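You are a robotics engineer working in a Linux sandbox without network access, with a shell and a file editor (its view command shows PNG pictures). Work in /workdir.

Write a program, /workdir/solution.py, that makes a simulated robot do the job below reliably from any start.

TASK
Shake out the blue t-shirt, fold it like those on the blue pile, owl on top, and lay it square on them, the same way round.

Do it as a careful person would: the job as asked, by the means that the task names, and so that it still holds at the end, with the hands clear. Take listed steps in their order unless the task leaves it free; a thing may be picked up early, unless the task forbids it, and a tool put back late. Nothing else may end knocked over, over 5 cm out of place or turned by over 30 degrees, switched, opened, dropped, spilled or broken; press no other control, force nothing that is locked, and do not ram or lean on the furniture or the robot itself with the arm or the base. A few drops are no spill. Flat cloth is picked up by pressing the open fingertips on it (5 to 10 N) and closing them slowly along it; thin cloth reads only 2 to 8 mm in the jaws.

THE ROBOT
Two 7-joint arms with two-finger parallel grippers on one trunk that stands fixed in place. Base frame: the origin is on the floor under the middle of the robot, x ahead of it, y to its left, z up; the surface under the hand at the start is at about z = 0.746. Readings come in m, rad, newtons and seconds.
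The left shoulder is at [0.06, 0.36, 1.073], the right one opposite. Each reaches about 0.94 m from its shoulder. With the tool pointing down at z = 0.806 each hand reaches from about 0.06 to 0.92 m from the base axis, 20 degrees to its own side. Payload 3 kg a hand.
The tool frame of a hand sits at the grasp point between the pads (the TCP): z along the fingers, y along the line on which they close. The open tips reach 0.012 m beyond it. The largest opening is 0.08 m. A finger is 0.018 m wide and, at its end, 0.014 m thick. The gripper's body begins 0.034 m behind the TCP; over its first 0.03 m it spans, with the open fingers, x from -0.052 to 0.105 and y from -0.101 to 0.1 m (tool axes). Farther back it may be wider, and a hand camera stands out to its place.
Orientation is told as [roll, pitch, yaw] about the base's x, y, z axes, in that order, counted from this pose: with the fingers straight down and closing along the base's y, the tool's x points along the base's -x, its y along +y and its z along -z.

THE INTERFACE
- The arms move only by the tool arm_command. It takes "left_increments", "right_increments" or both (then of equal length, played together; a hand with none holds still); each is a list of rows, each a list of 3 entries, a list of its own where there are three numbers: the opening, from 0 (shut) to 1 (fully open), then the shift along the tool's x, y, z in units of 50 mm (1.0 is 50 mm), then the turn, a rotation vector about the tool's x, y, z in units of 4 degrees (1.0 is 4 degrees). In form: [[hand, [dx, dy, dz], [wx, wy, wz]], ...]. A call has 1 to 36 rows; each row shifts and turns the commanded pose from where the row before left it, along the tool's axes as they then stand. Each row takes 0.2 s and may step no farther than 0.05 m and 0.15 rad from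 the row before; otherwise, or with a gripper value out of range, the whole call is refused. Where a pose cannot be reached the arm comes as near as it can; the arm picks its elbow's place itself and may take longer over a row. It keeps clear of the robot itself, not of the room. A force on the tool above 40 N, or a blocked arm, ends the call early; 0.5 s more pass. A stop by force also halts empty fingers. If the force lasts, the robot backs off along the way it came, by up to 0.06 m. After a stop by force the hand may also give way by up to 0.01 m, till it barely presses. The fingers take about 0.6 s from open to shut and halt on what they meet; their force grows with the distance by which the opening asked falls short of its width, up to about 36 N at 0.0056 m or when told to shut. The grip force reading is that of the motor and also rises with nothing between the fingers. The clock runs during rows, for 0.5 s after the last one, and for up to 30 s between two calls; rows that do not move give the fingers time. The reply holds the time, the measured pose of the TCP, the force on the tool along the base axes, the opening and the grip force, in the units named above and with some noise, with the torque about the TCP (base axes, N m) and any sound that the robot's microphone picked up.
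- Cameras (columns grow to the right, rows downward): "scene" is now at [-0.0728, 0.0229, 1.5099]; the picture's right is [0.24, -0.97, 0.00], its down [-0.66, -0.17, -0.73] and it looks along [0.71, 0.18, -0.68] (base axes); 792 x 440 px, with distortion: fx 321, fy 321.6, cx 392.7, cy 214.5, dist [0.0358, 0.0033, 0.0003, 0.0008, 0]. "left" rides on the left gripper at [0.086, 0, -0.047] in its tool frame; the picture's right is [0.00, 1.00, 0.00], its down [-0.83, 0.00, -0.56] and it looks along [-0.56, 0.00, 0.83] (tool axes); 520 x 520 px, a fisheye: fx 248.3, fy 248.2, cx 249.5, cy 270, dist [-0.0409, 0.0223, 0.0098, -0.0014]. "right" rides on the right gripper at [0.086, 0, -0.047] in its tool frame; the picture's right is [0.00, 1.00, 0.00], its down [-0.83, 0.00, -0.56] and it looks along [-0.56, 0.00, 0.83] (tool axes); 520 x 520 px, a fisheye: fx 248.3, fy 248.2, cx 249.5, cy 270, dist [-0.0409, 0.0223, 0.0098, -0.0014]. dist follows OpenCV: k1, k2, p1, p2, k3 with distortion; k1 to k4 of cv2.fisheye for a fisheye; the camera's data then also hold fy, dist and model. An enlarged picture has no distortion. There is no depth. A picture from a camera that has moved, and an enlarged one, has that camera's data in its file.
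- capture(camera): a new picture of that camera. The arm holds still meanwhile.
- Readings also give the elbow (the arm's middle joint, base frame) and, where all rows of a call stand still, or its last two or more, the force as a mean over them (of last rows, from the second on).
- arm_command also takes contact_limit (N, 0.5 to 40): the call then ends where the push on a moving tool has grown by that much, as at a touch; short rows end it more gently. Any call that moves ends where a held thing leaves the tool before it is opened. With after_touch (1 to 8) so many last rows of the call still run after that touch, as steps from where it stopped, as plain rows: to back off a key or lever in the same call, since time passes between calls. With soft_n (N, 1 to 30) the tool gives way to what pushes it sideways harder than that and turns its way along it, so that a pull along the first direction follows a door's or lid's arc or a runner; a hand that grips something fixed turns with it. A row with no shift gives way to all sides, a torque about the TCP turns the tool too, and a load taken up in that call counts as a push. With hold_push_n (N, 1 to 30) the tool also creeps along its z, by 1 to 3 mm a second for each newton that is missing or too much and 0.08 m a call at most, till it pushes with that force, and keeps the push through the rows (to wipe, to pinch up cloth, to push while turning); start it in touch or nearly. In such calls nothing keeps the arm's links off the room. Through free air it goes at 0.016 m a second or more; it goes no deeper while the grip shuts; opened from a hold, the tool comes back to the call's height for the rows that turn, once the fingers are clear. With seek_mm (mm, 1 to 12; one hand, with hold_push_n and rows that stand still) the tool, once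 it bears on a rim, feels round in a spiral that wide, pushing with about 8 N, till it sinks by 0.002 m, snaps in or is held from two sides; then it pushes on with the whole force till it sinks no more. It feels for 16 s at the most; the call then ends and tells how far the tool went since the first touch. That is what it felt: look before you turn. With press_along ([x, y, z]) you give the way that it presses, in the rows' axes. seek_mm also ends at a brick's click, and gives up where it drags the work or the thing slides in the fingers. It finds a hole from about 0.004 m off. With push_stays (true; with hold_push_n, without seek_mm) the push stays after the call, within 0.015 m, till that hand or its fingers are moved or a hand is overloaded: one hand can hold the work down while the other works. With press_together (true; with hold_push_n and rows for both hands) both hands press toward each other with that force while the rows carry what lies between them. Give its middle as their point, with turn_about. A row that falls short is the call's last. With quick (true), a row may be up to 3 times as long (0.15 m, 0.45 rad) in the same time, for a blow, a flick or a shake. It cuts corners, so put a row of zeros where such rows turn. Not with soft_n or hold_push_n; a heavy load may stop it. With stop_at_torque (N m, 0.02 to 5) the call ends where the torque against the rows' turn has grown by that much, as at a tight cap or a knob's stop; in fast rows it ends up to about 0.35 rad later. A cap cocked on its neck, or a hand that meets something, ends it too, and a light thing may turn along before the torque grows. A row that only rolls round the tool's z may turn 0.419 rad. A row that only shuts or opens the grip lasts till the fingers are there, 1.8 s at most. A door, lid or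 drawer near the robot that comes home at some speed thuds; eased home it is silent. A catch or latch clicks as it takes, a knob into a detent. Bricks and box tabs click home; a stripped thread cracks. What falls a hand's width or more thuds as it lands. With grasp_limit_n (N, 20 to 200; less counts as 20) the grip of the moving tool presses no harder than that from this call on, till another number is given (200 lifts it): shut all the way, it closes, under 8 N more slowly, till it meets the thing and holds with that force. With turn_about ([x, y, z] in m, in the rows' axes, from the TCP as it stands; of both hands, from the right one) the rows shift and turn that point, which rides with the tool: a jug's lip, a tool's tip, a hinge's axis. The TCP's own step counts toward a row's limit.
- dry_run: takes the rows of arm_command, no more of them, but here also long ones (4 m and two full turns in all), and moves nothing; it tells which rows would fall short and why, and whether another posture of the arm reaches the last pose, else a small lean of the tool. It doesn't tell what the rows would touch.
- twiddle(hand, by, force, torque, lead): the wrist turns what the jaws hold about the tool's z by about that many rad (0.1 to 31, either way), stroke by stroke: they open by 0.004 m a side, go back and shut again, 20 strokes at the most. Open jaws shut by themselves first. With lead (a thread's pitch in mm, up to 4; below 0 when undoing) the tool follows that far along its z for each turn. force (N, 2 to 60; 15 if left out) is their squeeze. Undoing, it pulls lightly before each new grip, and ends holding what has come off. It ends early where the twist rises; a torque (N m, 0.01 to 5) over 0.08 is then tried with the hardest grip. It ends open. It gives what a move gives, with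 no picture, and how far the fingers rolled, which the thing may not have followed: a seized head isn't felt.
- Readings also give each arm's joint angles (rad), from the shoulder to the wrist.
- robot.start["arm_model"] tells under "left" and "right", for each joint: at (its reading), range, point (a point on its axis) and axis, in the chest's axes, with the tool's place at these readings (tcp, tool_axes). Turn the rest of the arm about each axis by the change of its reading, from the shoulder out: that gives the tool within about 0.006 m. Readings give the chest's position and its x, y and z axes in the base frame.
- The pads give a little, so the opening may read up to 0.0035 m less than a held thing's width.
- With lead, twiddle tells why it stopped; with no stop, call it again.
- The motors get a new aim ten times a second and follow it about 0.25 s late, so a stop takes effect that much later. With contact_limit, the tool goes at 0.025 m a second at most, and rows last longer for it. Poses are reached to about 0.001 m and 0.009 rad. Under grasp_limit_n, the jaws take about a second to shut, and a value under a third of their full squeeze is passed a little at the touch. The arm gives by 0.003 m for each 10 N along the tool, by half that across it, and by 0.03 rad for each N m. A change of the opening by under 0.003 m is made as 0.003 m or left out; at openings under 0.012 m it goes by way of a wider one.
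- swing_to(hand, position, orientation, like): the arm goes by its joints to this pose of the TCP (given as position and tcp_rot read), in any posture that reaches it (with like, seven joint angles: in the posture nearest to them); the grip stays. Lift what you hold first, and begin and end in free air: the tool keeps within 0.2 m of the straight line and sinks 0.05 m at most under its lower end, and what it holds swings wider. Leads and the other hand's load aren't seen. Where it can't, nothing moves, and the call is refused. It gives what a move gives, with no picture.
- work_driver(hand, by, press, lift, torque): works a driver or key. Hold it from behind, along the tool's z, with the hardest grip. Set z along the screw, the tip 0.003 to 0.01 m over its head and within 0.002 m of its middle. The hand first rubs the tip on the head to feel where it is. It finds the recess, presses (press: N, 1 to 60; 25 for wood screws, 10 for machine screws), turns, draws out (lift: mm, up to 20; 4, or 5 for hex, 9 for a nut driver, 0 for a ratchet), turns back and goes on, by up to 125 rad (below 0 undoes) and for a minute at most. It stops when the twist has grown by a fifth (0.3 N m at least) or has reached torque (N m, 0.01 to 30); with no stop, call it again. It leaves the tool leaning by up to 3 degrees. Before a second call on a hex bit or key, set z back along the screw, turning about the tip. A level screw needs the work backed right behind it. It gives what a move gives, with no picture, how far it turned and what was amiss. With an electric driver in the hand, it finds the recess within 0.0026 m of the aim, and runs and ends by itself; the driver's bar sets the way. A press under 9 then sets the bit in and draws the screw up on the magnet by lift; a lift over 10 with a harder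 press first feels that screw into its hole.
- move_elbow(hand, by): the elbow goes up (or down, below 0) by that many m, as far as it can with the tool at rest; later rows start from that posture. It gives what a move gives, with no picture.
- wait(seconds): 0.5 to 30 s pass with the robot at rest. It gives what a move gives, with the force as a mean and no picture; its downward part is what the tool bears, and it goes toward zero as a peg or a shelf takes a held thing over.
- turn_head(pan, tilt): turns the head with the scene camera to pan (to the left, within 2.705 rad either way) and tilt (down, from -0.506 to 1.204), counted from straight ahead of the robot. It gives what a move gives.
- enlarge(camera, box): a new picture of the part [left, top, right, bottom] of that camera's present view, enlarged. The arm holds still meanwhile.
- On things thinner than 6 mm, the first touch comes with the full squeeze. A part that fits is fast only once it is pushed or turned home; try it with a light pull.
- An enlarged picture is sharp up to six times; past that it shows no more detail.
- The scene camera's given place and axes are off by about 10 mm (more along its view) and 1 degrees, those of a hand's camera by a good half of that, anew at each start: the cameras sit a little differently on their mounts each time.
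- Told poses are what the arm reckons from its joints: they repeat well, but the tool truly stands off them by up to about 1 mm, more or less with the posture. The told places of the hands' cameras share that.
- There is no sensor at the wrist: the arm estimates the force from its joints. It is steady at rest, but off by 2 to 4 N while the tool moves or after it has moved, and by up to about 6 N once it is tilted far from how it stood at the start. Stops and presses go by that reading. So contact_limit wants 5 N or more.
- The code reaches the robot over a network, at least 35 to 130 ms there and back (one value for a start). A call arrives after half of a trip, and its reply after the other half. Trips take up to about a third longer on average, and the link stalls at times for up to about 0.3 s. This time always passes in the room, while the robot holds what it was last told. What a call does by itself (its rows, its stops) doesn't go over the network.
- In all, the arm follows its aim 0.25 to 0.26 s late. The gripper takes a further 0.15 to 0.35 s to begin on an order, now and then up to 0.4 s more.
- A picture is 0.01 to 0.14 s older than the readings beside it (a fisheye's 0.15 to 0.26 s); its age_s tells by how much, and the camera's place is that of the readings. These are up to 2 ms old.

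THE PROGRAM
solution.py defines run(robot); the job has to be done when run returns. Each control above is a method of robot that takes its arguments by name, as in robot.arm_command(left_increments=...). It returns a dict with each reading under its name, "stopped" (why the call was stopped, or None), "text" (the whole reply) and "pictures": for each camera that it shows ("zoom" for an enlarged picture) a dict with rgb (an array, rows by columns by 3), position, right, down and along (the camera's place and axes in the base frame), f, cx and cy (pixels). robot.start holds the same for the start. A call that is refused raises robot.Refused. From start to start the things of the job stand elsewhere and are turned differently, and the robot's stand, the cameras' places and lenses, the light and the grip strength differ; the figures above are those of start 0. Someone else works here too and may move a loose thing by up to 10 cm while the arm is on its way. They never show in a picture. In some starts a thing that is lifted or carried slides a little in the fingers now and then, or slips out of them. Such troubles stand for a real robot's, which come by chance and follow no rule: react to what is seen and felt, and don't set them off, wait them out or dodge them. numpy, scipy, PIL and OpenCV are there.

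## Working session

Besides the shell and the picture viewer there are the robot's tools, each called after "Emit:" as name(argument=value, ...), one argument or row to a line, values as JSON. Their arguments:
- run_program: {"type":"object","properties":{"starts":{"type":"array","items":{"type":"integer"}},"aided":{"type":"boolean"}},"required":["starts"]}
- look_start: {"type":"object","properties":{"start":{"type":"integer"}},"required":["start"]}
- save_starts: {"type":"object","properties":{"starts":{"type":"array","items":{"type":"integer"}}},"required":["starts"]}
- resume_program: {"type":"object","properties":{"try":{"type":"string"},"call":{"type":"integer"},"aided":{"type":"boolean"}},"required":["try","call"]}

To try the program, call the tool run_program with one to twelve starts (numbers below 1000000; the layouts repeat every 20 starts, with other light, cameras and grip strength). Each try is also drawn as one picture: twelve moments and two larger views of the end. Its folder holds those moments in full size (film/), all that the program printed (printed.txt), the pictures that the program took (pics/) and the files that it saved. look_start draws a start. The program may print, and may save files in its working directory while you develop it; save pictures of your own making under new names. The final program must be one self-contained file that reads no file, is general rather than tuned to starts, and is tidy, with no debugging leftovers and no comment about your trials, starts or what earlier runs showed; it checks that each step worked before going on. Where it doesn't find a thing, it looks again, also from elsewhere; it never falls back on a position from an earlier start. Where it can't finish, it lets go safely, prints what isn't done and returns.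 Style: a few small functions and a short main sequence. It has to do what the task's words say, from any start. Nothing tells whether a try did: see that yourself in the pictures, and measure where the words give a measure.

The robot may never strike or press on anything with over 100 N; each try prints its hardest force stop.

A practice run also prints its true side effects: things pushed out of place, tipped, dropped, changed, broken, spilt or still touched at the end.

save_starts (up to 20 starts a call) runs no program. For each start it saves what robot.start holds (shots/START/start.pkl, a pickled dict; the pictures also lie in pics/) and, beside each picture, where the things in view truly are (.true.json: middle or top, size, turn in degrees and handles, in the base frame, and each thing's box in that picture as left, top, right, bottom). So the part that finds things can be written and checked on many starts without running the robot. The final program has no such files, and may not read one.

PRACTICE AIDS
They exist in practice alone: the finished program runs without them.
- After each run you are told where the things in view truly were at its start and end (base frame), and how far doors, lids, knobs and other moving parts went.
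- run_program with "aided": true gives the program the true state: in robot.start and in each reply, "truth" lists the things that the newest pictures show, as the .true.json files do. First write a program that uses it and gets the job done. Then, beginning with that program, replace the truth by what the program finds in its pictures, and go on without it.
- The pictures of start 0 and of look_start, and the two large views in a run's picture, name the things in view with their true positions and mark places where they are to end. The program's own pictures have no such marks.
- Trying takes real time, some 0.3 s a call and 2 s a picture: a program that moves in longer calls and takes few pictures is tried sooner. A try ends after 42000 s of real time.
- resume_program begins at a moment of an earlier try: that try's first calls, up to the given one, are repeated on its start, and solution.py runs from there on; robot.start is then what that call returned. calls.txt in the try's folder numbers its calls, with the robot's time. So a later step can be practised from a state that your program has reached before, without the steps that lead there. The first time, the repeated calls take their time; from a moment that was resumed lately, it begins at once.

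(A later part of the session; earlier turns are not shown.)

```bash
mkdir -p /workdir/dev && cd /workdir/dev && cat > geo.py <<'EOF'
import cv2
import numpy as np
from scipy.spatial.transform import Rotation as Rot

def project(pic, points):
    """Pixels of base-frame points in a picture, and whether they lie in front of it."""
    d = np.asarray(points, float) - np.asarray(pic["position"])
    x, y, z = (d @ np.asarray(pic[k]) for k in ("right", "down", "along"))
    k = pic.get("dist")
    if pic.get("model") == "fisheye":
        r = np.maximum(np.hypot(x, y), 1e-9)
        t = np.arctan2(r, z)
        s = t * (1 + k[0] * t**2 + k[1] * t**4 + k[2] * t**6 + k[3] * t**8) / r
        u, v, ok = x * s, y * s, t < 1.1
    else:
        ok = z > 0.02
        u, v = x / np.maximum(z, 0.02), y / np.maximum(z, 0.02)
        if k is not None:
            r2 = u * u + v * v
            s = 1 + k[0] * r2 + k[1] * r2**2 + k[4] * r2**3
            u, v = (u * s + 2 * k[2] * u * v + k[3] * (r2 + 2 * u * u),
                    v * s + k[2] * (r2 + 2 * v * v) + 2 * k[3] * u * v)
    return np.stack([pic["f"] * u + pic["cx"], pic.get("fy", pic["f"]) * v + pic["cy"]], -1), ok

def topview(pic, z=0.746, x0=0.15, x1=1.05, y0=-0.4, y1=1.0, res=0.001):
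    xs = np.arange(x1, x0, -res); ys = np.arange(y1, y0, -res)
    X, Y = np.meshgrid(xs, ys, indexing='ij')
    uv, ok = project(pic, np.stack([X, Y, X*0+z], -1))
    uv[~ok] = -10
    return cv2.remap(np.ascontiguousarray(pic['rgb']), uv[...,0].astype('f4'), uv[...,1].astype('f4'), cv2.INTER_CUBIC)

def grid(im, x1=1.05, y1=1.0, res=0.001, step=0.1):
    im = im.copy()
    for x in np.arange(-1, 2, step):
        r = int(round((x1-x)/res))
        if 0<=r<im.shape[0]:
            cv2.line(im,(0,r),(12,r),(255,255,0),1); cv2.putText(im,f'{x:.2f}',(14,r+4),0,0.4,(255,255,0),1)
            for y in np.arange(-1,2,step):
                cv2.circle(im,(int(round((y1-y)/res)),r),1,(255,255,0),-1)
    for y in np.arange(-1, 2, step):
        c = int(round((y1-y)/res))
        if 0<=c<im.shape[1]:
            cv2.line(im,(c,0),(c,12),(255,255,0),1); cv2.putText(im,f'{y:.2f}',(c-14,24),0,0.4,(255,255,0),1)
    return im

def load(path):
    import json
    p = json.load(open(path.replace('.png','.json')))
    p['rgb'] = cv2.imread(path)[...,::-1].copy()
    return p

def save(name, im):
    cv2.imwrite('/workdir/v/'+name, np.ascontiguousarray(im[...,::-1]))
EOF
python3 -c "
from geo import *
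ims=[grid(topview(load(f'../shots/{i}/pics/000_scene.png'),res=0.0018),res=0.0018) for i in (0,1,12,14)]
save('t.png',np.vstack([np.hstack(ims[:2]),np.hstack(ims[2:])]))
"; cat ../shots/9/pics/000_*.true.json | tr '{' '\n' | grep napkin
```

```text
"name": "yellow napkin", "centre": [0.662, 0.634, 0.766], "corners": [[0.601, 0.593, 0.757], [0.698, 0.494, 0.753], [0.757, 0.595, 0.781], [0.654, 0.747, 0.742]], "top_z": 0.818, "own_corners": [[0.687, 0.73, 0.768], [0.654, 0.629, 0.742], [0.716, 0.534, 0.742], [0.728, 0.7, 0.742]], "lies_open": 0.29, "box": [350, 206, 457, 294]}]}
"name": "yellow napkin", "centre": [0.662, 0.634, 0.766], "corners": [[0.601, 0.593, 0.757], [0.698, 0.494, 0.753], [0.757, 0.595, 0.781], [0.654, 0.747, 0.742]], "top_z": 0.818, "own_corners": [[0.687, 0.73, 0.768], [0.654, 0.629, 0.742], [0.716, 0.534, 0.742], [0.728, 0.7, 0.742]], "lies_open": 0.29, "box": [500, 233, 531, 288]}]}
"name": "yellow napkin", "centre": [0.662, 0.634, 0.766], "corners": [[0.601, 0.593, 0.757], [0.698, 0.494, 0.753], [0.757, 0.595, 0.781], [0.654, 0.747, 0.742]], "top_z": 0.818, "own_corners": [[0.687, 0.73, 0.768], [0.654, 0.629, 0.742], [0.716, 0.534, 0.742], [0.728, 0.7, 0.742]], "lies_open": 0.29, "box": [212, 190, 282, 223]}]}
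```

View /workdir/v/t.png

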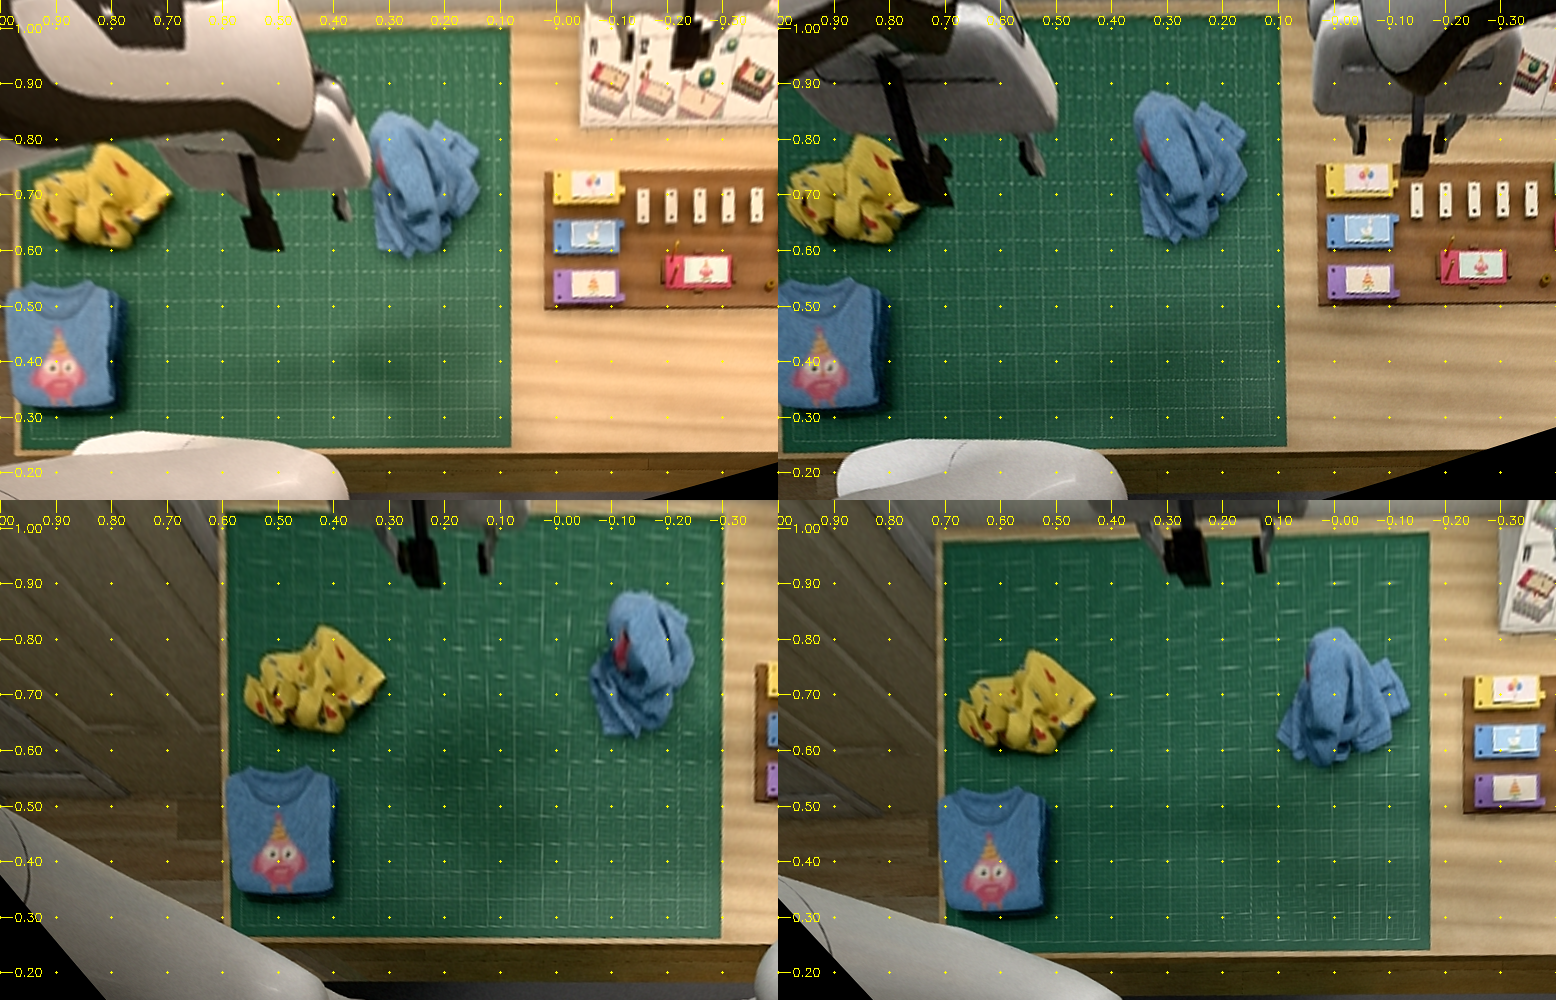

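```bash
cd /workdir/dev && cat > mot.py <<'EOF'
import time
DOWN = np.diag([-1.0, 1.0, -1.0])
HANDS = ("left", "right")

def turned(roll=0.0, pitch=0.0, yaw=0.0):
    return Rot.from_euler("xyz", [roll, pitch, yaw]).as_matrix() @ DOWN

class Arms:
    def __init__(self, robot):
        self.robot, self.state = robot, dict(robot.start)
        self.opening = {h: min(1.0, robot.start[h + "_grip_width"] / 0.08) for h in HANDS}
        self.opening = {h: 1.0 if o > 0.9 else 0.0 if o < 0.25 else o for h, o in self.opening.items()}

    def call(self, name, **kw):
        t = time.time()
        reply = getattr(self.robot, name)(**kw)
        self.state.update(reply)
        s = self.state
        print(f"[{name} {time.time()-t:.1f}s t={s['time']:.1f}]", reply.get("stopped") or "",
              *[f"{h[0]}:{np.round(s[h+'_position'],3).tolist()} r{np.round(s[h+'_tcp_rot'],2).tolist()} F{np.round(s[h+'_force'],1).tolist()} w{s[h+'_grip_width']:.4f}" for h in HANDS], flush=True)
        return reply

    def pos(self, h):
        return np.array(self.state[h + "_position"], float)

    def rot(self, h):
        return turned(*self.state[h + "_tcp_rot"])

    def look(self, cam):
        return self.call("capture", camera=cam)["pictures"][cam]

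    def zoom(self, cam, box):
        return self.call("enlarge", camera=cam, box=[int(b) for b in box])["pictures"]["zoom"]

    def play(self, tracks, **kw):
        """tracks: hand -> list of (position, rotation, opening), one a row."""
        n = len(next(iter(tracks.values())))
        last = {h: (self.pos(h), self.rot(h)) for h in tracks}
        for i in range(0, n, 36):
            args = {}
            for h, track in tracks.items():
                p, R = last[h]
                rows = []
                for q, S, o in track[i:i + 36]:
                    rows.append([float(o), (R.T @ (q - p) / 0.05).tolist(),
                                 (Rot.from_matrix(R.T @ S).as_rotvec() / np.radians(4)).tolist()])
                    p, R = q, S
                    self.opening[h] = o
                last[h] = p, R
                args[h + "_increments"] = rows
            reply = self.call("arm_command", **args, **kw)
            if reply.get("stopped"):
                break
        return reply

    def move(self, step=0.045, turn=0.13, rest=0, **kw):
        """left= / right=: a waypoint (position, rotation or None, opening or None) or a list of them."""
        goals = {h: kw.pop(h) for h in HANDS if h in kw}
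        goals = {h: g if isinstance(g, list) else [g] for h, g in goals.items()}
        tracks = {h: [] for h in goals}
        at = {h: (self.pos(h), self.rot(h), self.opening[h]) for h in goals}
        for k in range(max(map(len, goals.values()))):
            legs, n = {}, 1
            for h, g in goals.items():
                w = list(g[min(k, len(g) - 1)]) + [None, None]
                p, R, o = at[h]
                q, S, e = (a if b is None else b for a, b in zip(at[h], w))
                q = np.asarray(q, float)
                v = Rot.from_matrix(R.T @ S).as_rotvec()
                n = max(n, int(np.ceil(np.linalg.norm(q - p) / step)), int(np.ceil(np.linalg.norm(v) / turn)))
                legs[h], at[h] = (p, q, R, v, e), (q, S, e)
            for h, (p, q, R, v, e) in legs.items():
                tracks[h] += [(p + (q - p) * s, R @ Rot.from_rotvec(v * s).as_matrix(), e) for s in np.arange(1, n + 1) / n]
        for h in tracks:
            tracks[h] += [tracks[h][-1]] * rest
        return self.play(tracks, **kw)

    def grip(self, hands, to, rows=1, **kw):
        return self.play({h: [(self.pos(h), self.rot(h), o) for o in np.linspace(self.opening[h], to, rows + 1)[1:]] for h in hands}, **kw)
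EOF
cat > e1.py <<'EOF'
def shirt(a):
    for t in a.state.get('truth', []):
        if 'shirt' in t['name'] or 'pile' in t['name']:
            print('   ', t)
def run(robot):
    a = Arms(robot)
    print(robot.start['truth'])
    a.move(left=([0.45, 0.5, 1.05], turned(0, 0.3, 0)), right=([0.72, -0.15, 0.98], turned(0, 0.3, 0)))
    print(a.state['text'])
    print(a.state.keys(), a.state['pictures'].keys())
    a.look('left'); print(a.state['truth'])
    a.look('right'); shirt(a)
    a.move(left=([0.35, 0.62, 1.1], turned()), right=([0.713, -0.16, 0.9], turned()))
    a.move(right=([0.713, -0.16, 0.76], turned()), contact_limit=6)
    a.grip(['right'], 0, 5)
    a.move(right=[([0.68, -0.14, 1.0],), ([0.55, -0.05, 1.25],)], rest=3)
    a.look('scene'); shirt(a)
    a.move(left=([0.45, 0.35, 1.05], turned(-0.9, 0, 0)))
    a.look('left'); shirt(a)
    a.look('right')
    a.zoom('scene', [300, 50, 520, 350])
EOF
cat > build.sh <<'EOF'
#!/bin/bash
cd /workdir/dev
cat "$@" > /workdir/solution.py
python3 -m py_compile /workdir/solution.py && echo built
EOF
chmod +x build.sh; ./build.sh geo.py mot.py e1.py
```

```text
built
```

Emit:
run_program(
  starts=[12],
  aided=true,
)

```text
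start 12: the program ran to its end; ended at 21 s after 12 calls; force stops 0; side effects: party tee is still touched; picture: runs/003_start12/film.png
truly, at the start (base frame, m): blue t-shirt middle [0.713, -0.16, 0.774], its own corners (two of the hem, then the upper outer ends) [[0.643, -0.196, 0.743], [0.705, -0.159, 0.743], [0.798, -0.23, 0.743], [0.632, -0.112, 0.743]], the middle of its top edge [0.799, -0.147, 0.747], 20% lying open; blue album page middle [0.612, -0.455, 0.756], turned -90.0 degrees; purple album page middle [0.524, -0.455, 0.756], turned -90.0 degrees; yellow album page middle [0.7, -0.455, 0.756], turned -90.0 degrees; spacer strip middle [0.662, -0.55, 0.755], turned -90.0 degrees; spacer strip middle [0.662, -0.6, 0.755], turned -90.0 degrees; yellow napkin middle [0.662, 0.434, 0.766], its own corners [[0.687, 0.53, 0.768], [0.654, 0.429, 0.742], [0.716, 0.334, 0.742], [0.728, 0.5, 0.742]], 29% lying open
truly, at the end (base frame, m): blue t-shirt middle [0.55, -0.056, 1.214], its own corners (two of the hem, then the upper outer ends) [[0.52, -0.058, 1.157], [0.544, -0.053, 1.227], [0.625, -0.107, 1.169], [0.493, -0.025, 1.064]], the middle of its top edge [0.641, -0.051, 1.191], 14% lying open; folded blue t-shirt middle [0.419, 0.47, 0.773], turned -89.0 degrees; folded blue t-shirt middle [0.429, 0.475, 0.752], turned -91.0 degrees; yellow napkin middle [0.662, 0.434, 0.766], its own corners [[0.687, 0.53, 0.768], [0.654, 0.429, 0.742], [0.716, 0.334, 0.742], [0.728, 0.5, 0.742]], 29% lying open
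 r:[0.713, -0.159, 0.77] r[0.0, 0.0, -0.0] F[0.2, -0.9, 3.4] w0.0800
[arm_command 61.0s t=14.5]  l:[0.35, 0.62, 1.1] r[0.0, 0.0, -0.0] F[-0.3, 0.5, -0.5] w0.0800 r:[0.713, -0.159, 0.77] r[0.0, -0.0, 0.0] F[-0.7, 0.2, 6.4] w0.0186
[arm_command 60.9s t=18.3]  l:[0.35, 0.62, 1.1] r[0.0, 0.0, -0.0] F[-0.6, -0.4, 0.6] w0.0800 r:[0.552, -0.051, 1.249] r[0.0, 0.0, 0.0] F[0.3, -0.9, 0.1] w0.0180
[capture 2.0s t=18.3]  l:[0.35, 0.62, 1.1] r[0.0, 0.0, -0.0] F[-0.6, -0.4, 0.6] w0.0800 r:[0.552, -0.051, 1.249] r[0.0, 0.0, 0.0] F[0.3, -0.9, 0.1] w0.0180
    {'name': 'blue t-shirt', 'centre': [0.55, -0.055, 1.214], 'corners': [[0.452, -0.09, 1.178], [0.633, -0.118, 1.173], [0.647, -0.032, 1.195], [0.474, -0.018, 1.068]], 'top_z': 1.282, 'own_corners': [[0.52, -0.058, 1.157], [0.544, -0.052, 1.227], [0.624, -0.107, 1.17], [0.493, -0.024, 1.064]], 'lies_open': 0.14, 'neck': [0.641, -0.051, 1.191]}
    {'name': 'folded blue t-shirt', 'centre': [0.419, 0.47, 0.773], 'size': [0.189, 0.229, 0.021], 'yaw': -89.0, 'tilt': 0, 'foot_top_z': [0.763, 0.784]}
    {'name': 'folded blue t-shirt', 'centre': [0.429, 0.475, 0.752], 'size': [0.189, 0.229, 0.021], 'yaw': -91.0, 'tilt': 0, 'foot_top_z': [0.74, 0.764]}
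[arm_command 30.1s t=20.3]  l:[0.45, 0.35, 1.05] r[-0.9, 0.0, 0.0] F[-1.3, 0.2, -0.7] w0.0800 r:[0.551, -0.051, 1.249] r[0.0, -0.0, 0.0] F[-0.3, -0.1, 0.4] w0.0180
[capture 1.6s t=20.3]  l:[0.45, 0.35, 1.05] r[-0.9, 0.0, 0.0] F[-1.3, 0.2, -0.7] w0.0800 r:[0.551, -0.051, 1.249] r[0.0, -0.0, 0.0] F[-0.3, -0.1, 0.4] w0.0180
    {'name': 'blue t-shirt', 'centre': [0.55, -0.056, 1.214], 'corners': [[0.453, -0.091, 1.177], [0.634, -0.117, 1.173], [0.647, -0.032, 1.196], [0.468, -0.02, 1.075]], 'top_z': 1.283, 'own_corners': [[0.52, -0.057, 1.157], [0.544, -0.053, 1.227], [0.625, -0.106, 1.169], [0.492, -0.024, 1.064]], 'lies_open': 0.14, 'neck': [0.641, -0.05, 1.192]}
    {'name': 'folded blue t-shirt', 'centre': [0.419, 0.47, 0.773], 'size': [0.189, 0.229, 0.021], 'yaw': -89.0, 'tilt': 0, 'foot_top_z': [0.763, 0.784]}
    {'name': 'folded blue t-shirt', 'centre': [0.429, 0.475, 0.752], 'size': [0.189, 0.229, 0.021], 'yaw': -91.0, 'tilt': 0, 'foot_top_z': [0.74, 0.764]}
[capture 1.6s t=20.3]  l:[0.45, 0.35, 1.05] r[-0.9, 0.0, 0.0] F[-1.3, 0.2, -0.7] w0.0800 r:[0.551, -0.051, 1.249] r[0.0, -0.0, 0.0] F[-0.3, -0.1, 0.4] w0.0180
[enlarge 1.6s t=20.3]  l:[0.45, 0.35, 1.05] r[-0.9, 0.0, 0.0] F[-1.3, 0.2, -0.7] w0.0800 r:[0.551, -0.051, 1.249] r[0.0, -0.0, 0.0] F[-0.3, -0.1, 0.4] w0.0180
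```

```bash
cd /workdir; cat runs/003_start12/printed.txt | cut -c1-420; ls runs/003_start12 runs/003_start12/*/; cat runs/003_start12/calls.txt | cut -c1-200
```

```text
[{'name': 'blue t-shirt', 'centre': [0.713, -0.16, 0.774], 'corners': [[0.6, -0.155, 0.746], [0.805, -0.248, 0.75], [0.821, -0.16, 0.744], [0.608, -0.098, 0.746]], 'top_z': 0.853, 'own_corners': [[0.643, -0.196, 0.743], [0.705, -0.159, 0.743], [0.798, -0.23, 0.743], [0.632, -0.112, 0.743]], 'lies_open': 0.2, 'neck': [0.799, -0.147, 0.747]}, {'name': 'blue album page', 'centre': [0.612, -0.455, 0.756], 'size': [0.126,
[arm_command 1.5s t=2.5]  l:[0.45, 0.5, 1.05] r[-0.0, 0.3, 0.0] F[-0.5, -0.5, 1.3] w0.0800 r:[0.72, -0.15, 0.979] r[-0.0, 0.3, -0.0] F[-0.3, -0.5, 1.0] w0.0800
time: 2.5
left_position: [0.4501, 0.5001, 1.0499]
left_tcp_rot: [-0.003, 0.302, 0.0]
left_force: [-0.5, -0.5, 1.3]
left_wrist_torque: [-0.04, -0.15, -0.08]
left_grip_width: 0.08
left_grasp_force: 0.2
left_joint angles: [0.005, -0.213, -0.297, 2.311, -0.143, 1.33, -0.22]
left_elbow: [0.0702, 0.3839, 1.399]
right_position: [0.72, -0.1498, 0.9794]
right_tcp_rot: [-0.002, 0.3, -0.002]
right_force: [-0.3, -0.5, 1.0]
right_wrist_torque: [-0.07, -0.1, -0.18]
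right_grip_width: 0.08
right_grasp_force: 0.0
right_joint angles: [0.195, 0.757, 0.138, 1.143, -0.005, 1.532, 0.312]
right_elbow: [0.329, -0.2951, 1.246]
left joints allow a turn about the tool's z of: [3.491, -2.269]
right joints allow a turn about the tool's z of: [1.92, -4.189]
chest position: [0.0003, 0.0002, 1.0731]
chest axes: [[1.0, 0.0003, -0.0002], [-0.0003, 1.0, -0.0002], [0.0001, 0.0002, 1.0]]
head pan, tilt: [-0.103, 0.763]
dict_keys(['stopped', 'text', 'time', 'left_position', 'left_tcp_rot', 'left_force', 'left_wrist_torque', 'left_grip_width', 'left_grasp_force', 'left_joint angles', 'left_elbow', 'right_position', 'right_tcp_rot', 'right_force', 'right_wrist_torque', 'right_grip_width', 'right_grasp_force', 'right_joint angles', 'right_elbow', 'chest position', 'chest axes', 'head pan, tilt', 'truth', 'pictures', 'arm_model', "left 
[capture 0.7s t=2.5]  l:[0.45, 0.5, 1.05] r[-0.0, 0.3, 0.0] F[-0.5, -0.5, 1.3] w0.0800 r:[0.72, -0.15, 0.979] r[-0.0, 0.3, -0.0] F[-0.3, -0.5, 1.0] w0.0800
[{'name': 'blue t-shirt', 'centre': [0.713, -0.16, 0.774], 'corners': [[0.6, -0.155, 0.746], [0.805, -0.248, 0.75], [0.821, -0.16, 0.744], [0.608, -0.098, 0.746]], 'top_z': 0.853, 'own_corners': [[0.643, -0.196, 0.743], [0.705, -0.159, 0.743], [0.798, -0.23, 0.743], [0.632, -0.112, 0.743]], 'lies_open': 0.2, 'neck': [0.799, -0.147, 0.747]}, {'name': 'folded blue t-shirt', 'centre': [0.419, 0.47, 0.773], 'size': [0.18
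[capture 0.6s t=2.5]  l:[0.45, 0.5, 1.05] r[-0.0, 0.3, 0.0] F[-0.5, -0.5, 1.3] w0.0800 r:[0.72, -0.15, 0.979] r[-0.0, 0.3, -0.0] F[-0.3, -0.5, 1.0] w0.0800
    {'name': 'blue t-shirt', 'centre': [0.713, -0.16, 0.774], 'corners': [[0.6, -0.155, 0.746], [0.805, -0.248, 0.75], [0.821, -0.16, 0.744], [0.608, -0.098, 0.746]], 'top_z': 0.853, 'own_corners': [[0.643, -0.196, 0.743], [0.705, -0.159, 0.743], [0.798, -0.23, 0.743], [0.632, -0.112, 0.743]], 'lies_open': 0.2, 'neck': [0.799, -0.147, 0.747]}
    {'name': 'folded blue t-shirt', 'centre': [0.419, 0.47, 0.773], 'size': [0.189, 0.229, 0.021], 'yaw': -89.0, 'tilt': 0, 'foot_top_z': [0.763, 0.784]}
    {'name': 'folded blue t-shirt', 'centre': [0.429, 0.475, 0.752], 'size': [0.189, 0.229, 0.021], 'yaw': -91.0, 'tilt': 0, 'foot_top_z': [0.74, 0.764]}
[arm_command 0.9s t=4.1]  l:[0.35, 0.62, 1.101] r[-0.0, -0.0, -0.01] F[1.3, -0.6, 0.2] w0.0800 r:[0.713, -0.16, 0.901] r[0.0, 0.0, -0.0] F[-0.5, -0.9, 1.2] w0.0800
[arm_command 40.0s t=10.4] stopped in row 4 (right hand): the force on the tool changed by as much as was asked; the commanded pose now lies on the row's line, as far along as the tool got l:[0.35, 0.62, 1.1] r[0.0, 0.0, -0.0] F[-0.6, 0.4, -0.4] w0.0800 r:[0.713, -0.159, 0.77] r[0.0, 0.0, -0.0] F[0.2, -0.9, 3.4] w0.0800
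[arm_command 61.0s t=14.5]  l:[0.35, 0.62, 1.1] r[0.0, 0.0, -0.0] F[-0.3, 0.5, -0.5] w0.0800 r:[0.713, -0.159, 0.77] r[0.0, -0.0, 0.0] F[-0.7, 0.2, 6.4] w0.0186
[arm_command 60.9s t=18.3]  l:[0.35, 0.62, 1.1] r[0.0, 0.0, -0.0] F[-0.6, -0.4, 0.6] w0.0800 r:[0.552, -0.051, 1.249] r[0.0, 0.0, 0.0] F[0.3, -0.9, 0.1] w0.0180
[capture 2.0s t=18.3]  l:[0.35, 0.62, 1.1] r[0.0, 0.0, -0.0] F[-0.6, -0.4, 0.6] w0.0800 r:[0.552, -0.051, 1.249] r[0.0, 0.0, 0.0] F[0.3, -0.9, 0.1] w0.0180
    {'name': 'blue t-shirt', 'centre': [0.55, -0.055, 1.214], 'corners': [[0.452, -0.09, 1.178], [0.633, -0.118, 1.173], [0.647, -0.032, 1.195], [0.474, -0.018, 1.068]], 'top_z': 1.282, 'own_corners': [[0.52, -0.058, 1.157], [0.544, -0.052, 1.227], [0.624, -0.107, 1.17], [0.493, -0.024, 1.064]], 'lies_open': 0.14, 'neck': [0.641, -0.051, 1.191]}
    {'name': 'folded blue t-shirt', 'centre': [0.419, 0.47, 0.773], 'size': [0.189, 0.229, 0.021], 'yaw': -89.0, 'tilt': 0, 'foot_top_z': [0.763, 0.784]}
    {'name': 'folded blue t-shirt', 'centre': [0.429, 0.475, 0.752], 'size': [0.189, 0.229, 0.021], 'yaw': -91.0, 'tilt': 0, 'foot_top_z': [0.74, 0.764]}
[arm_command 30.1s t=20.3]  l:[0.45, 0.35, 1.05] r[-0.9, 0.0, 0.0] F[-1.3, 0.2, -0.7] w0.0800 r:[0.551, -0.051, 1.249] r[0.0, -0.0, 0.0] F[-0.3, -0.1, 0.4] w0.0180
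[capture 1.6s t=20.3]  l:[0.45, 0.35, 1.05] r[-0.9, 0.0, 0.0] F[-1.3, 0.2, -0.7] w0.0800 r:[0.551, -0.051, 1.249] r[0.0, -0.0, 0.0] F[-0.3, -0.1, 0.4] w0.0180
    {'name': 'blue t-shirt', 'centre': [0.55, -0.056, 1.214], 'corners': [[0.453, -0.091, 1.177], [0.634, -0.117, 1.173], [0.647, -0.032, 1.196], [0.468, -0.02, 1.075]], 'top_z': 1.283, 'own_corners': [[0.52, -0.057, 1.157], [0.544, -0.053, 1.227], [0.625, -0.106, 1.169], [0.492, -0.024, 1.064]], 'lies_open': 0.14, 'neck': [0.641, -0.05, 1.192]}
    {'name': 'folded blue t-shirt', 'centre': [0.419, 0.47, 0.773], 'size': [0.189, 0.229, 0.021], 'yaw': -89.0, 'tilt': 0, 'foot_top_z': [0.763, 0.784]}
    {'name': 'folded blue t-shirt', 'centre': [0.429, 0.475, 0.752], 'size': [0.189, 0.229, 0.021], 'yaw': -91.0, 'tilt': 0, 'foot_top_z': [0.74, 0.764]}
[capture 1.6s t=20.3]  l:[0.45, 0.35, 1.05] r[-0.9, 0.0, 0.0] F[-1.3, 0.2, -0.7] w0.0800 r:[0.551, -0.051, 1.249] r[0.0, -0.0, 0.0] F[-0.3, -0.1, 0.4] w0.0180
[enlarge 1.6s t=20.3]  l:[0.45, 0.35, 1.05] r[-0.9, 0.0, 0.0] F[-1.3, 0.2, -0.7] w0.0800 r:[0.551, -0.051, 1.249] r[0.0, -0.0, 0.0] F[-0.3, -0.1, 0.4] w0.0180
runs/003_start12:
calls.txt
film
film.png
pics
printed.txt
solution.py

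runs/003_start12/film/:
00_0s.png
01_0s.png
02_10s.png
03_10s.png
04_10s.png
05_18s.png
06_18s.png
07_18s.png
08_18s.png
09_18s.png
10_21s.png
11_21s.png

runs/003_start12/pics/:
000_left.json
000_left.png
000_right.json
000_right.png
000_scene.json
000_scene.png
002_left.json
002_left.png
003_right.json
003_right.png
010_scene.json
010_scene.png
012_left.json
012_left.png
013_right.json
013_right.png
014_zoom.json
014_zoom.png
1 2.5 s arm_command
2 2.6 s capture
3 2.7 s capture
4 4.1 s arm_command
5 10.4 s arm_command
6 14.5 s arm_command
7 18.3 s arm_command
8 18.3 s capture
9 20.3 s arm_command
10 20.4 s capture
11 20.4 s capture
12 20.5 s enlarge
```

View /workdir/runs/003_start12/film.png

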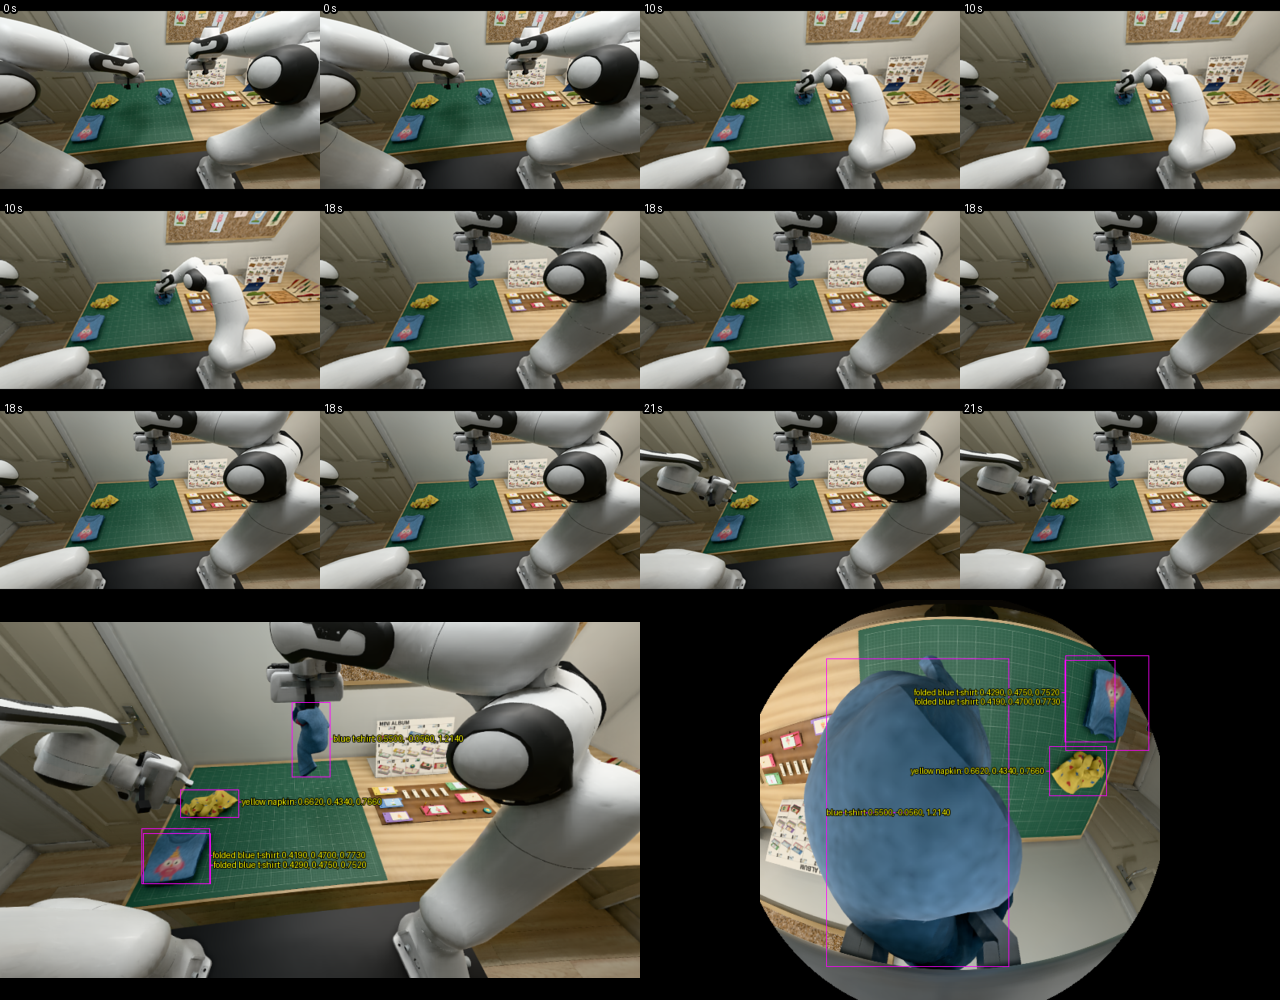

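```bash
cd /workdir/dev; python3 -c "
from geo import *
d='../runs/003_start12/pics/'
a=[load(d+n+'.png') for n in ('002_left','003_right','012_left','014_zoom')]
print({k:v for k,v in a[3].items() if k!='rgb'},a[3]['rgb'].shape)
t1=grid(topview(a[0],0.784,0.25,0.6,0.3,0.65,0.35/520),0.6,0.65,0.35/520)[:520,:520]
t2=grid(topview(a[1],0.75,0.55,0.9,-0.35,0.0,0.35/520),0.9,0,0.35/520)[:520,:520]
z=cv2.resize(a[3]['rgb'],(520,520))
save('t.png',np.vstack([np.hstack([a[0]['rgb'],a[1]['rgb'],a[2]['rgb']]),np.hstack([t1,t2,z])]))
"
```

```text
{'position': [-0.0712, -0.0095, 1.5085], 'right': [-0.1022, -0.9948, 0.0], 'down': [-0.6873, 0.0706, -0.7229], 'along': [0.7192, -0.0739, -0.6909], 'f': 398.8, 'cx': 370.8, 'cy': 241.2, 'age_s': 0.054} (441, 792, 3)
```

View /workdir/v/t.png

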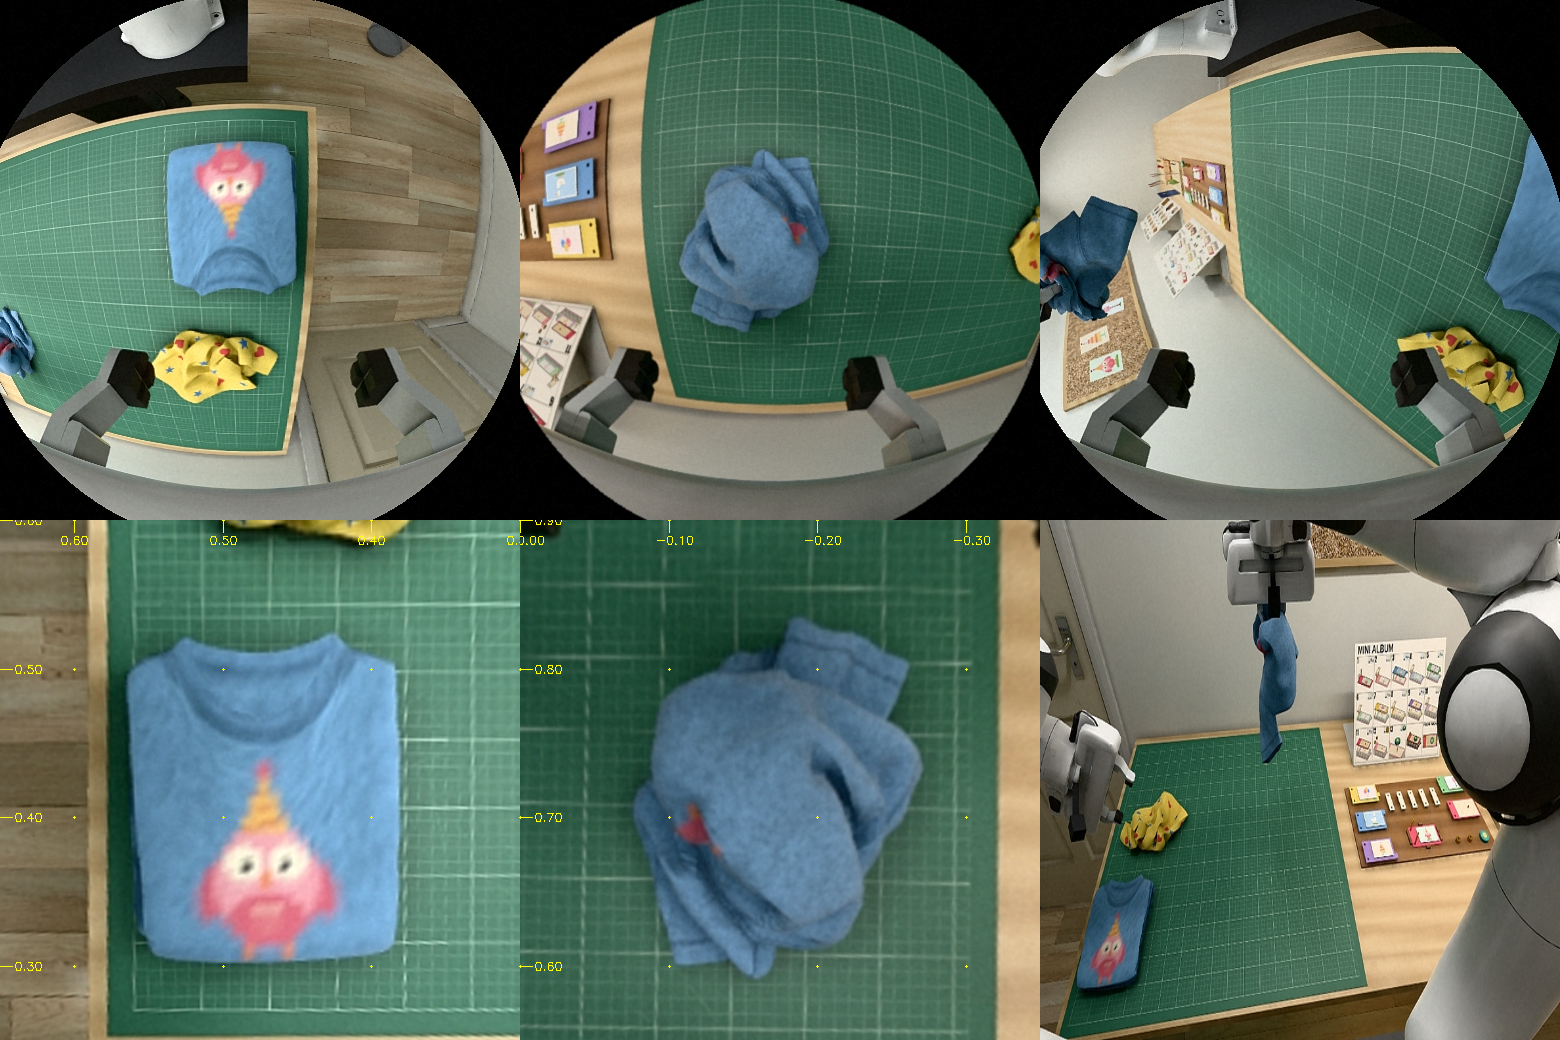

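```bash
cd /workdir/dev && cat > e2.py <<'EOF'
def shirt(a):
    for t in a.state.get('truth', []):
        if t['name'] == 'blue t-shirt':
            print('   ', t['own_corners'], 'neck', t['neck'], 'open', t['lies_open'], 'top', t['top_z'])
            return t
def pinch(a, spots, zt, opening=0.6):
    a.move(**{h: [([*xy, zt + 0.07], turned(0, 0, yaw), opening), ([*xy, zt + 0.008],)] for h, (xy, yaw) in spots.items()})
    for h in spots:
        p, R = a.pos(h), a.rot(h)
        a.play({h: [(p, R, opening)] * 4 + [(p, R, opening / 2), (p, R, 0.0)]}, hold_push_n=7)
def run(robot):
    print('wall', time.time())
    a = Arms(robot)
    t = shirt(a)
    C = np.array(t['own_corners'])
    c = np.array(t['centre'])
    a.move(left=[([0.42, 0.25, 0.9], turned(), 0.6), ([0.42, 0.25, 0.775],)], right=[([0.4, -0.12, 0.9], turned(), 0.6), ([0.4, -0.12, 0.775],)])
    a.move(left=([0.42, 0.25, 0.74],), contact_limit=6, step=0.003)
    a.move(right=([0.4, -0.12, 0.74],), contact_limit=6, step=0.003)
    a.call('wait', seconds=0.5)
    zt = a.pos('right')[2]
    a.move(left=([0.42, 0.3, 0.95],), right=([0.4, -0.2, 0.95],))
    ang = np.arctan2(*(C[2] - C[3])[1::-1]) - np.arctan2(-0.118, 0.166)
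    Q = np.array([[np.cos(ang), -np.sin(ang)], [np.sin(ang), np.cos(ang)]])
    A = C[2, :2] + Q @ [0.006, 0.008]
    B = C[3, :2] + Q @ [-0.012, -0.004]
    if c[1] < -0.1:
        a.move(right=([*A, 0.92], turned(0, 0, ang - 0.35)))
        pinch(a, {'right': (A, ang - 0.35)}, zt)
        a.move(right=[([A[0] - 0.03, A[1] + 0.02, 1.0],), ([0.55, 0.0, 1.42], turned(0, 0, 0.3))], left=([0.5, 0.42, 1.0], turned(-1.2, 0, -1.2) ), rest=3)
        a.look('scene'); t = shirt(a)
        a.zoom('scene', [150, 0, 650, 280])
        a.look('left')
    else:
        a.move(right=([*A, 0.92], turned(0, 0, ang - 0.35)))
        pinch(a, {'right': (A, ang - 0.35)}, zt)
        a.move(right=[([A[0] - 0.0, A[1] - 0.0, 0.80],), ([A[0] - 0.03, A[1] - 0.08, 0.84], turned(0.5, 0, ang - 0.35))], left=([B[0], B[1] + 0.1, 0.95], turned(0, 0, ang)))
        a.look('left'); t = shirt(a)
        B = np.array(t['own_corners'])[3, :2] + Q @ [-0.012, -0.004]
        pinch(a, {'left': (B, ang)}, zt)
        a.move(left=[([B[0], B[1] + 0.03, 1.0],), ([0.55, 0.3, 1.3], turned(0, 0, -1.2))], right=[([0.7, -0.15, 1.0],), ([0.55, -0.12, 1.3], turned(0, 0, 1.2))], rest=3)
        a.look('scene'); t = shirt(a)
        a.zoom('scene', [150, 0, 650, 280])
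    print('wall', time.time())
EOF
./build.sh geo.py mot.py e2.py
```

```text
built
```

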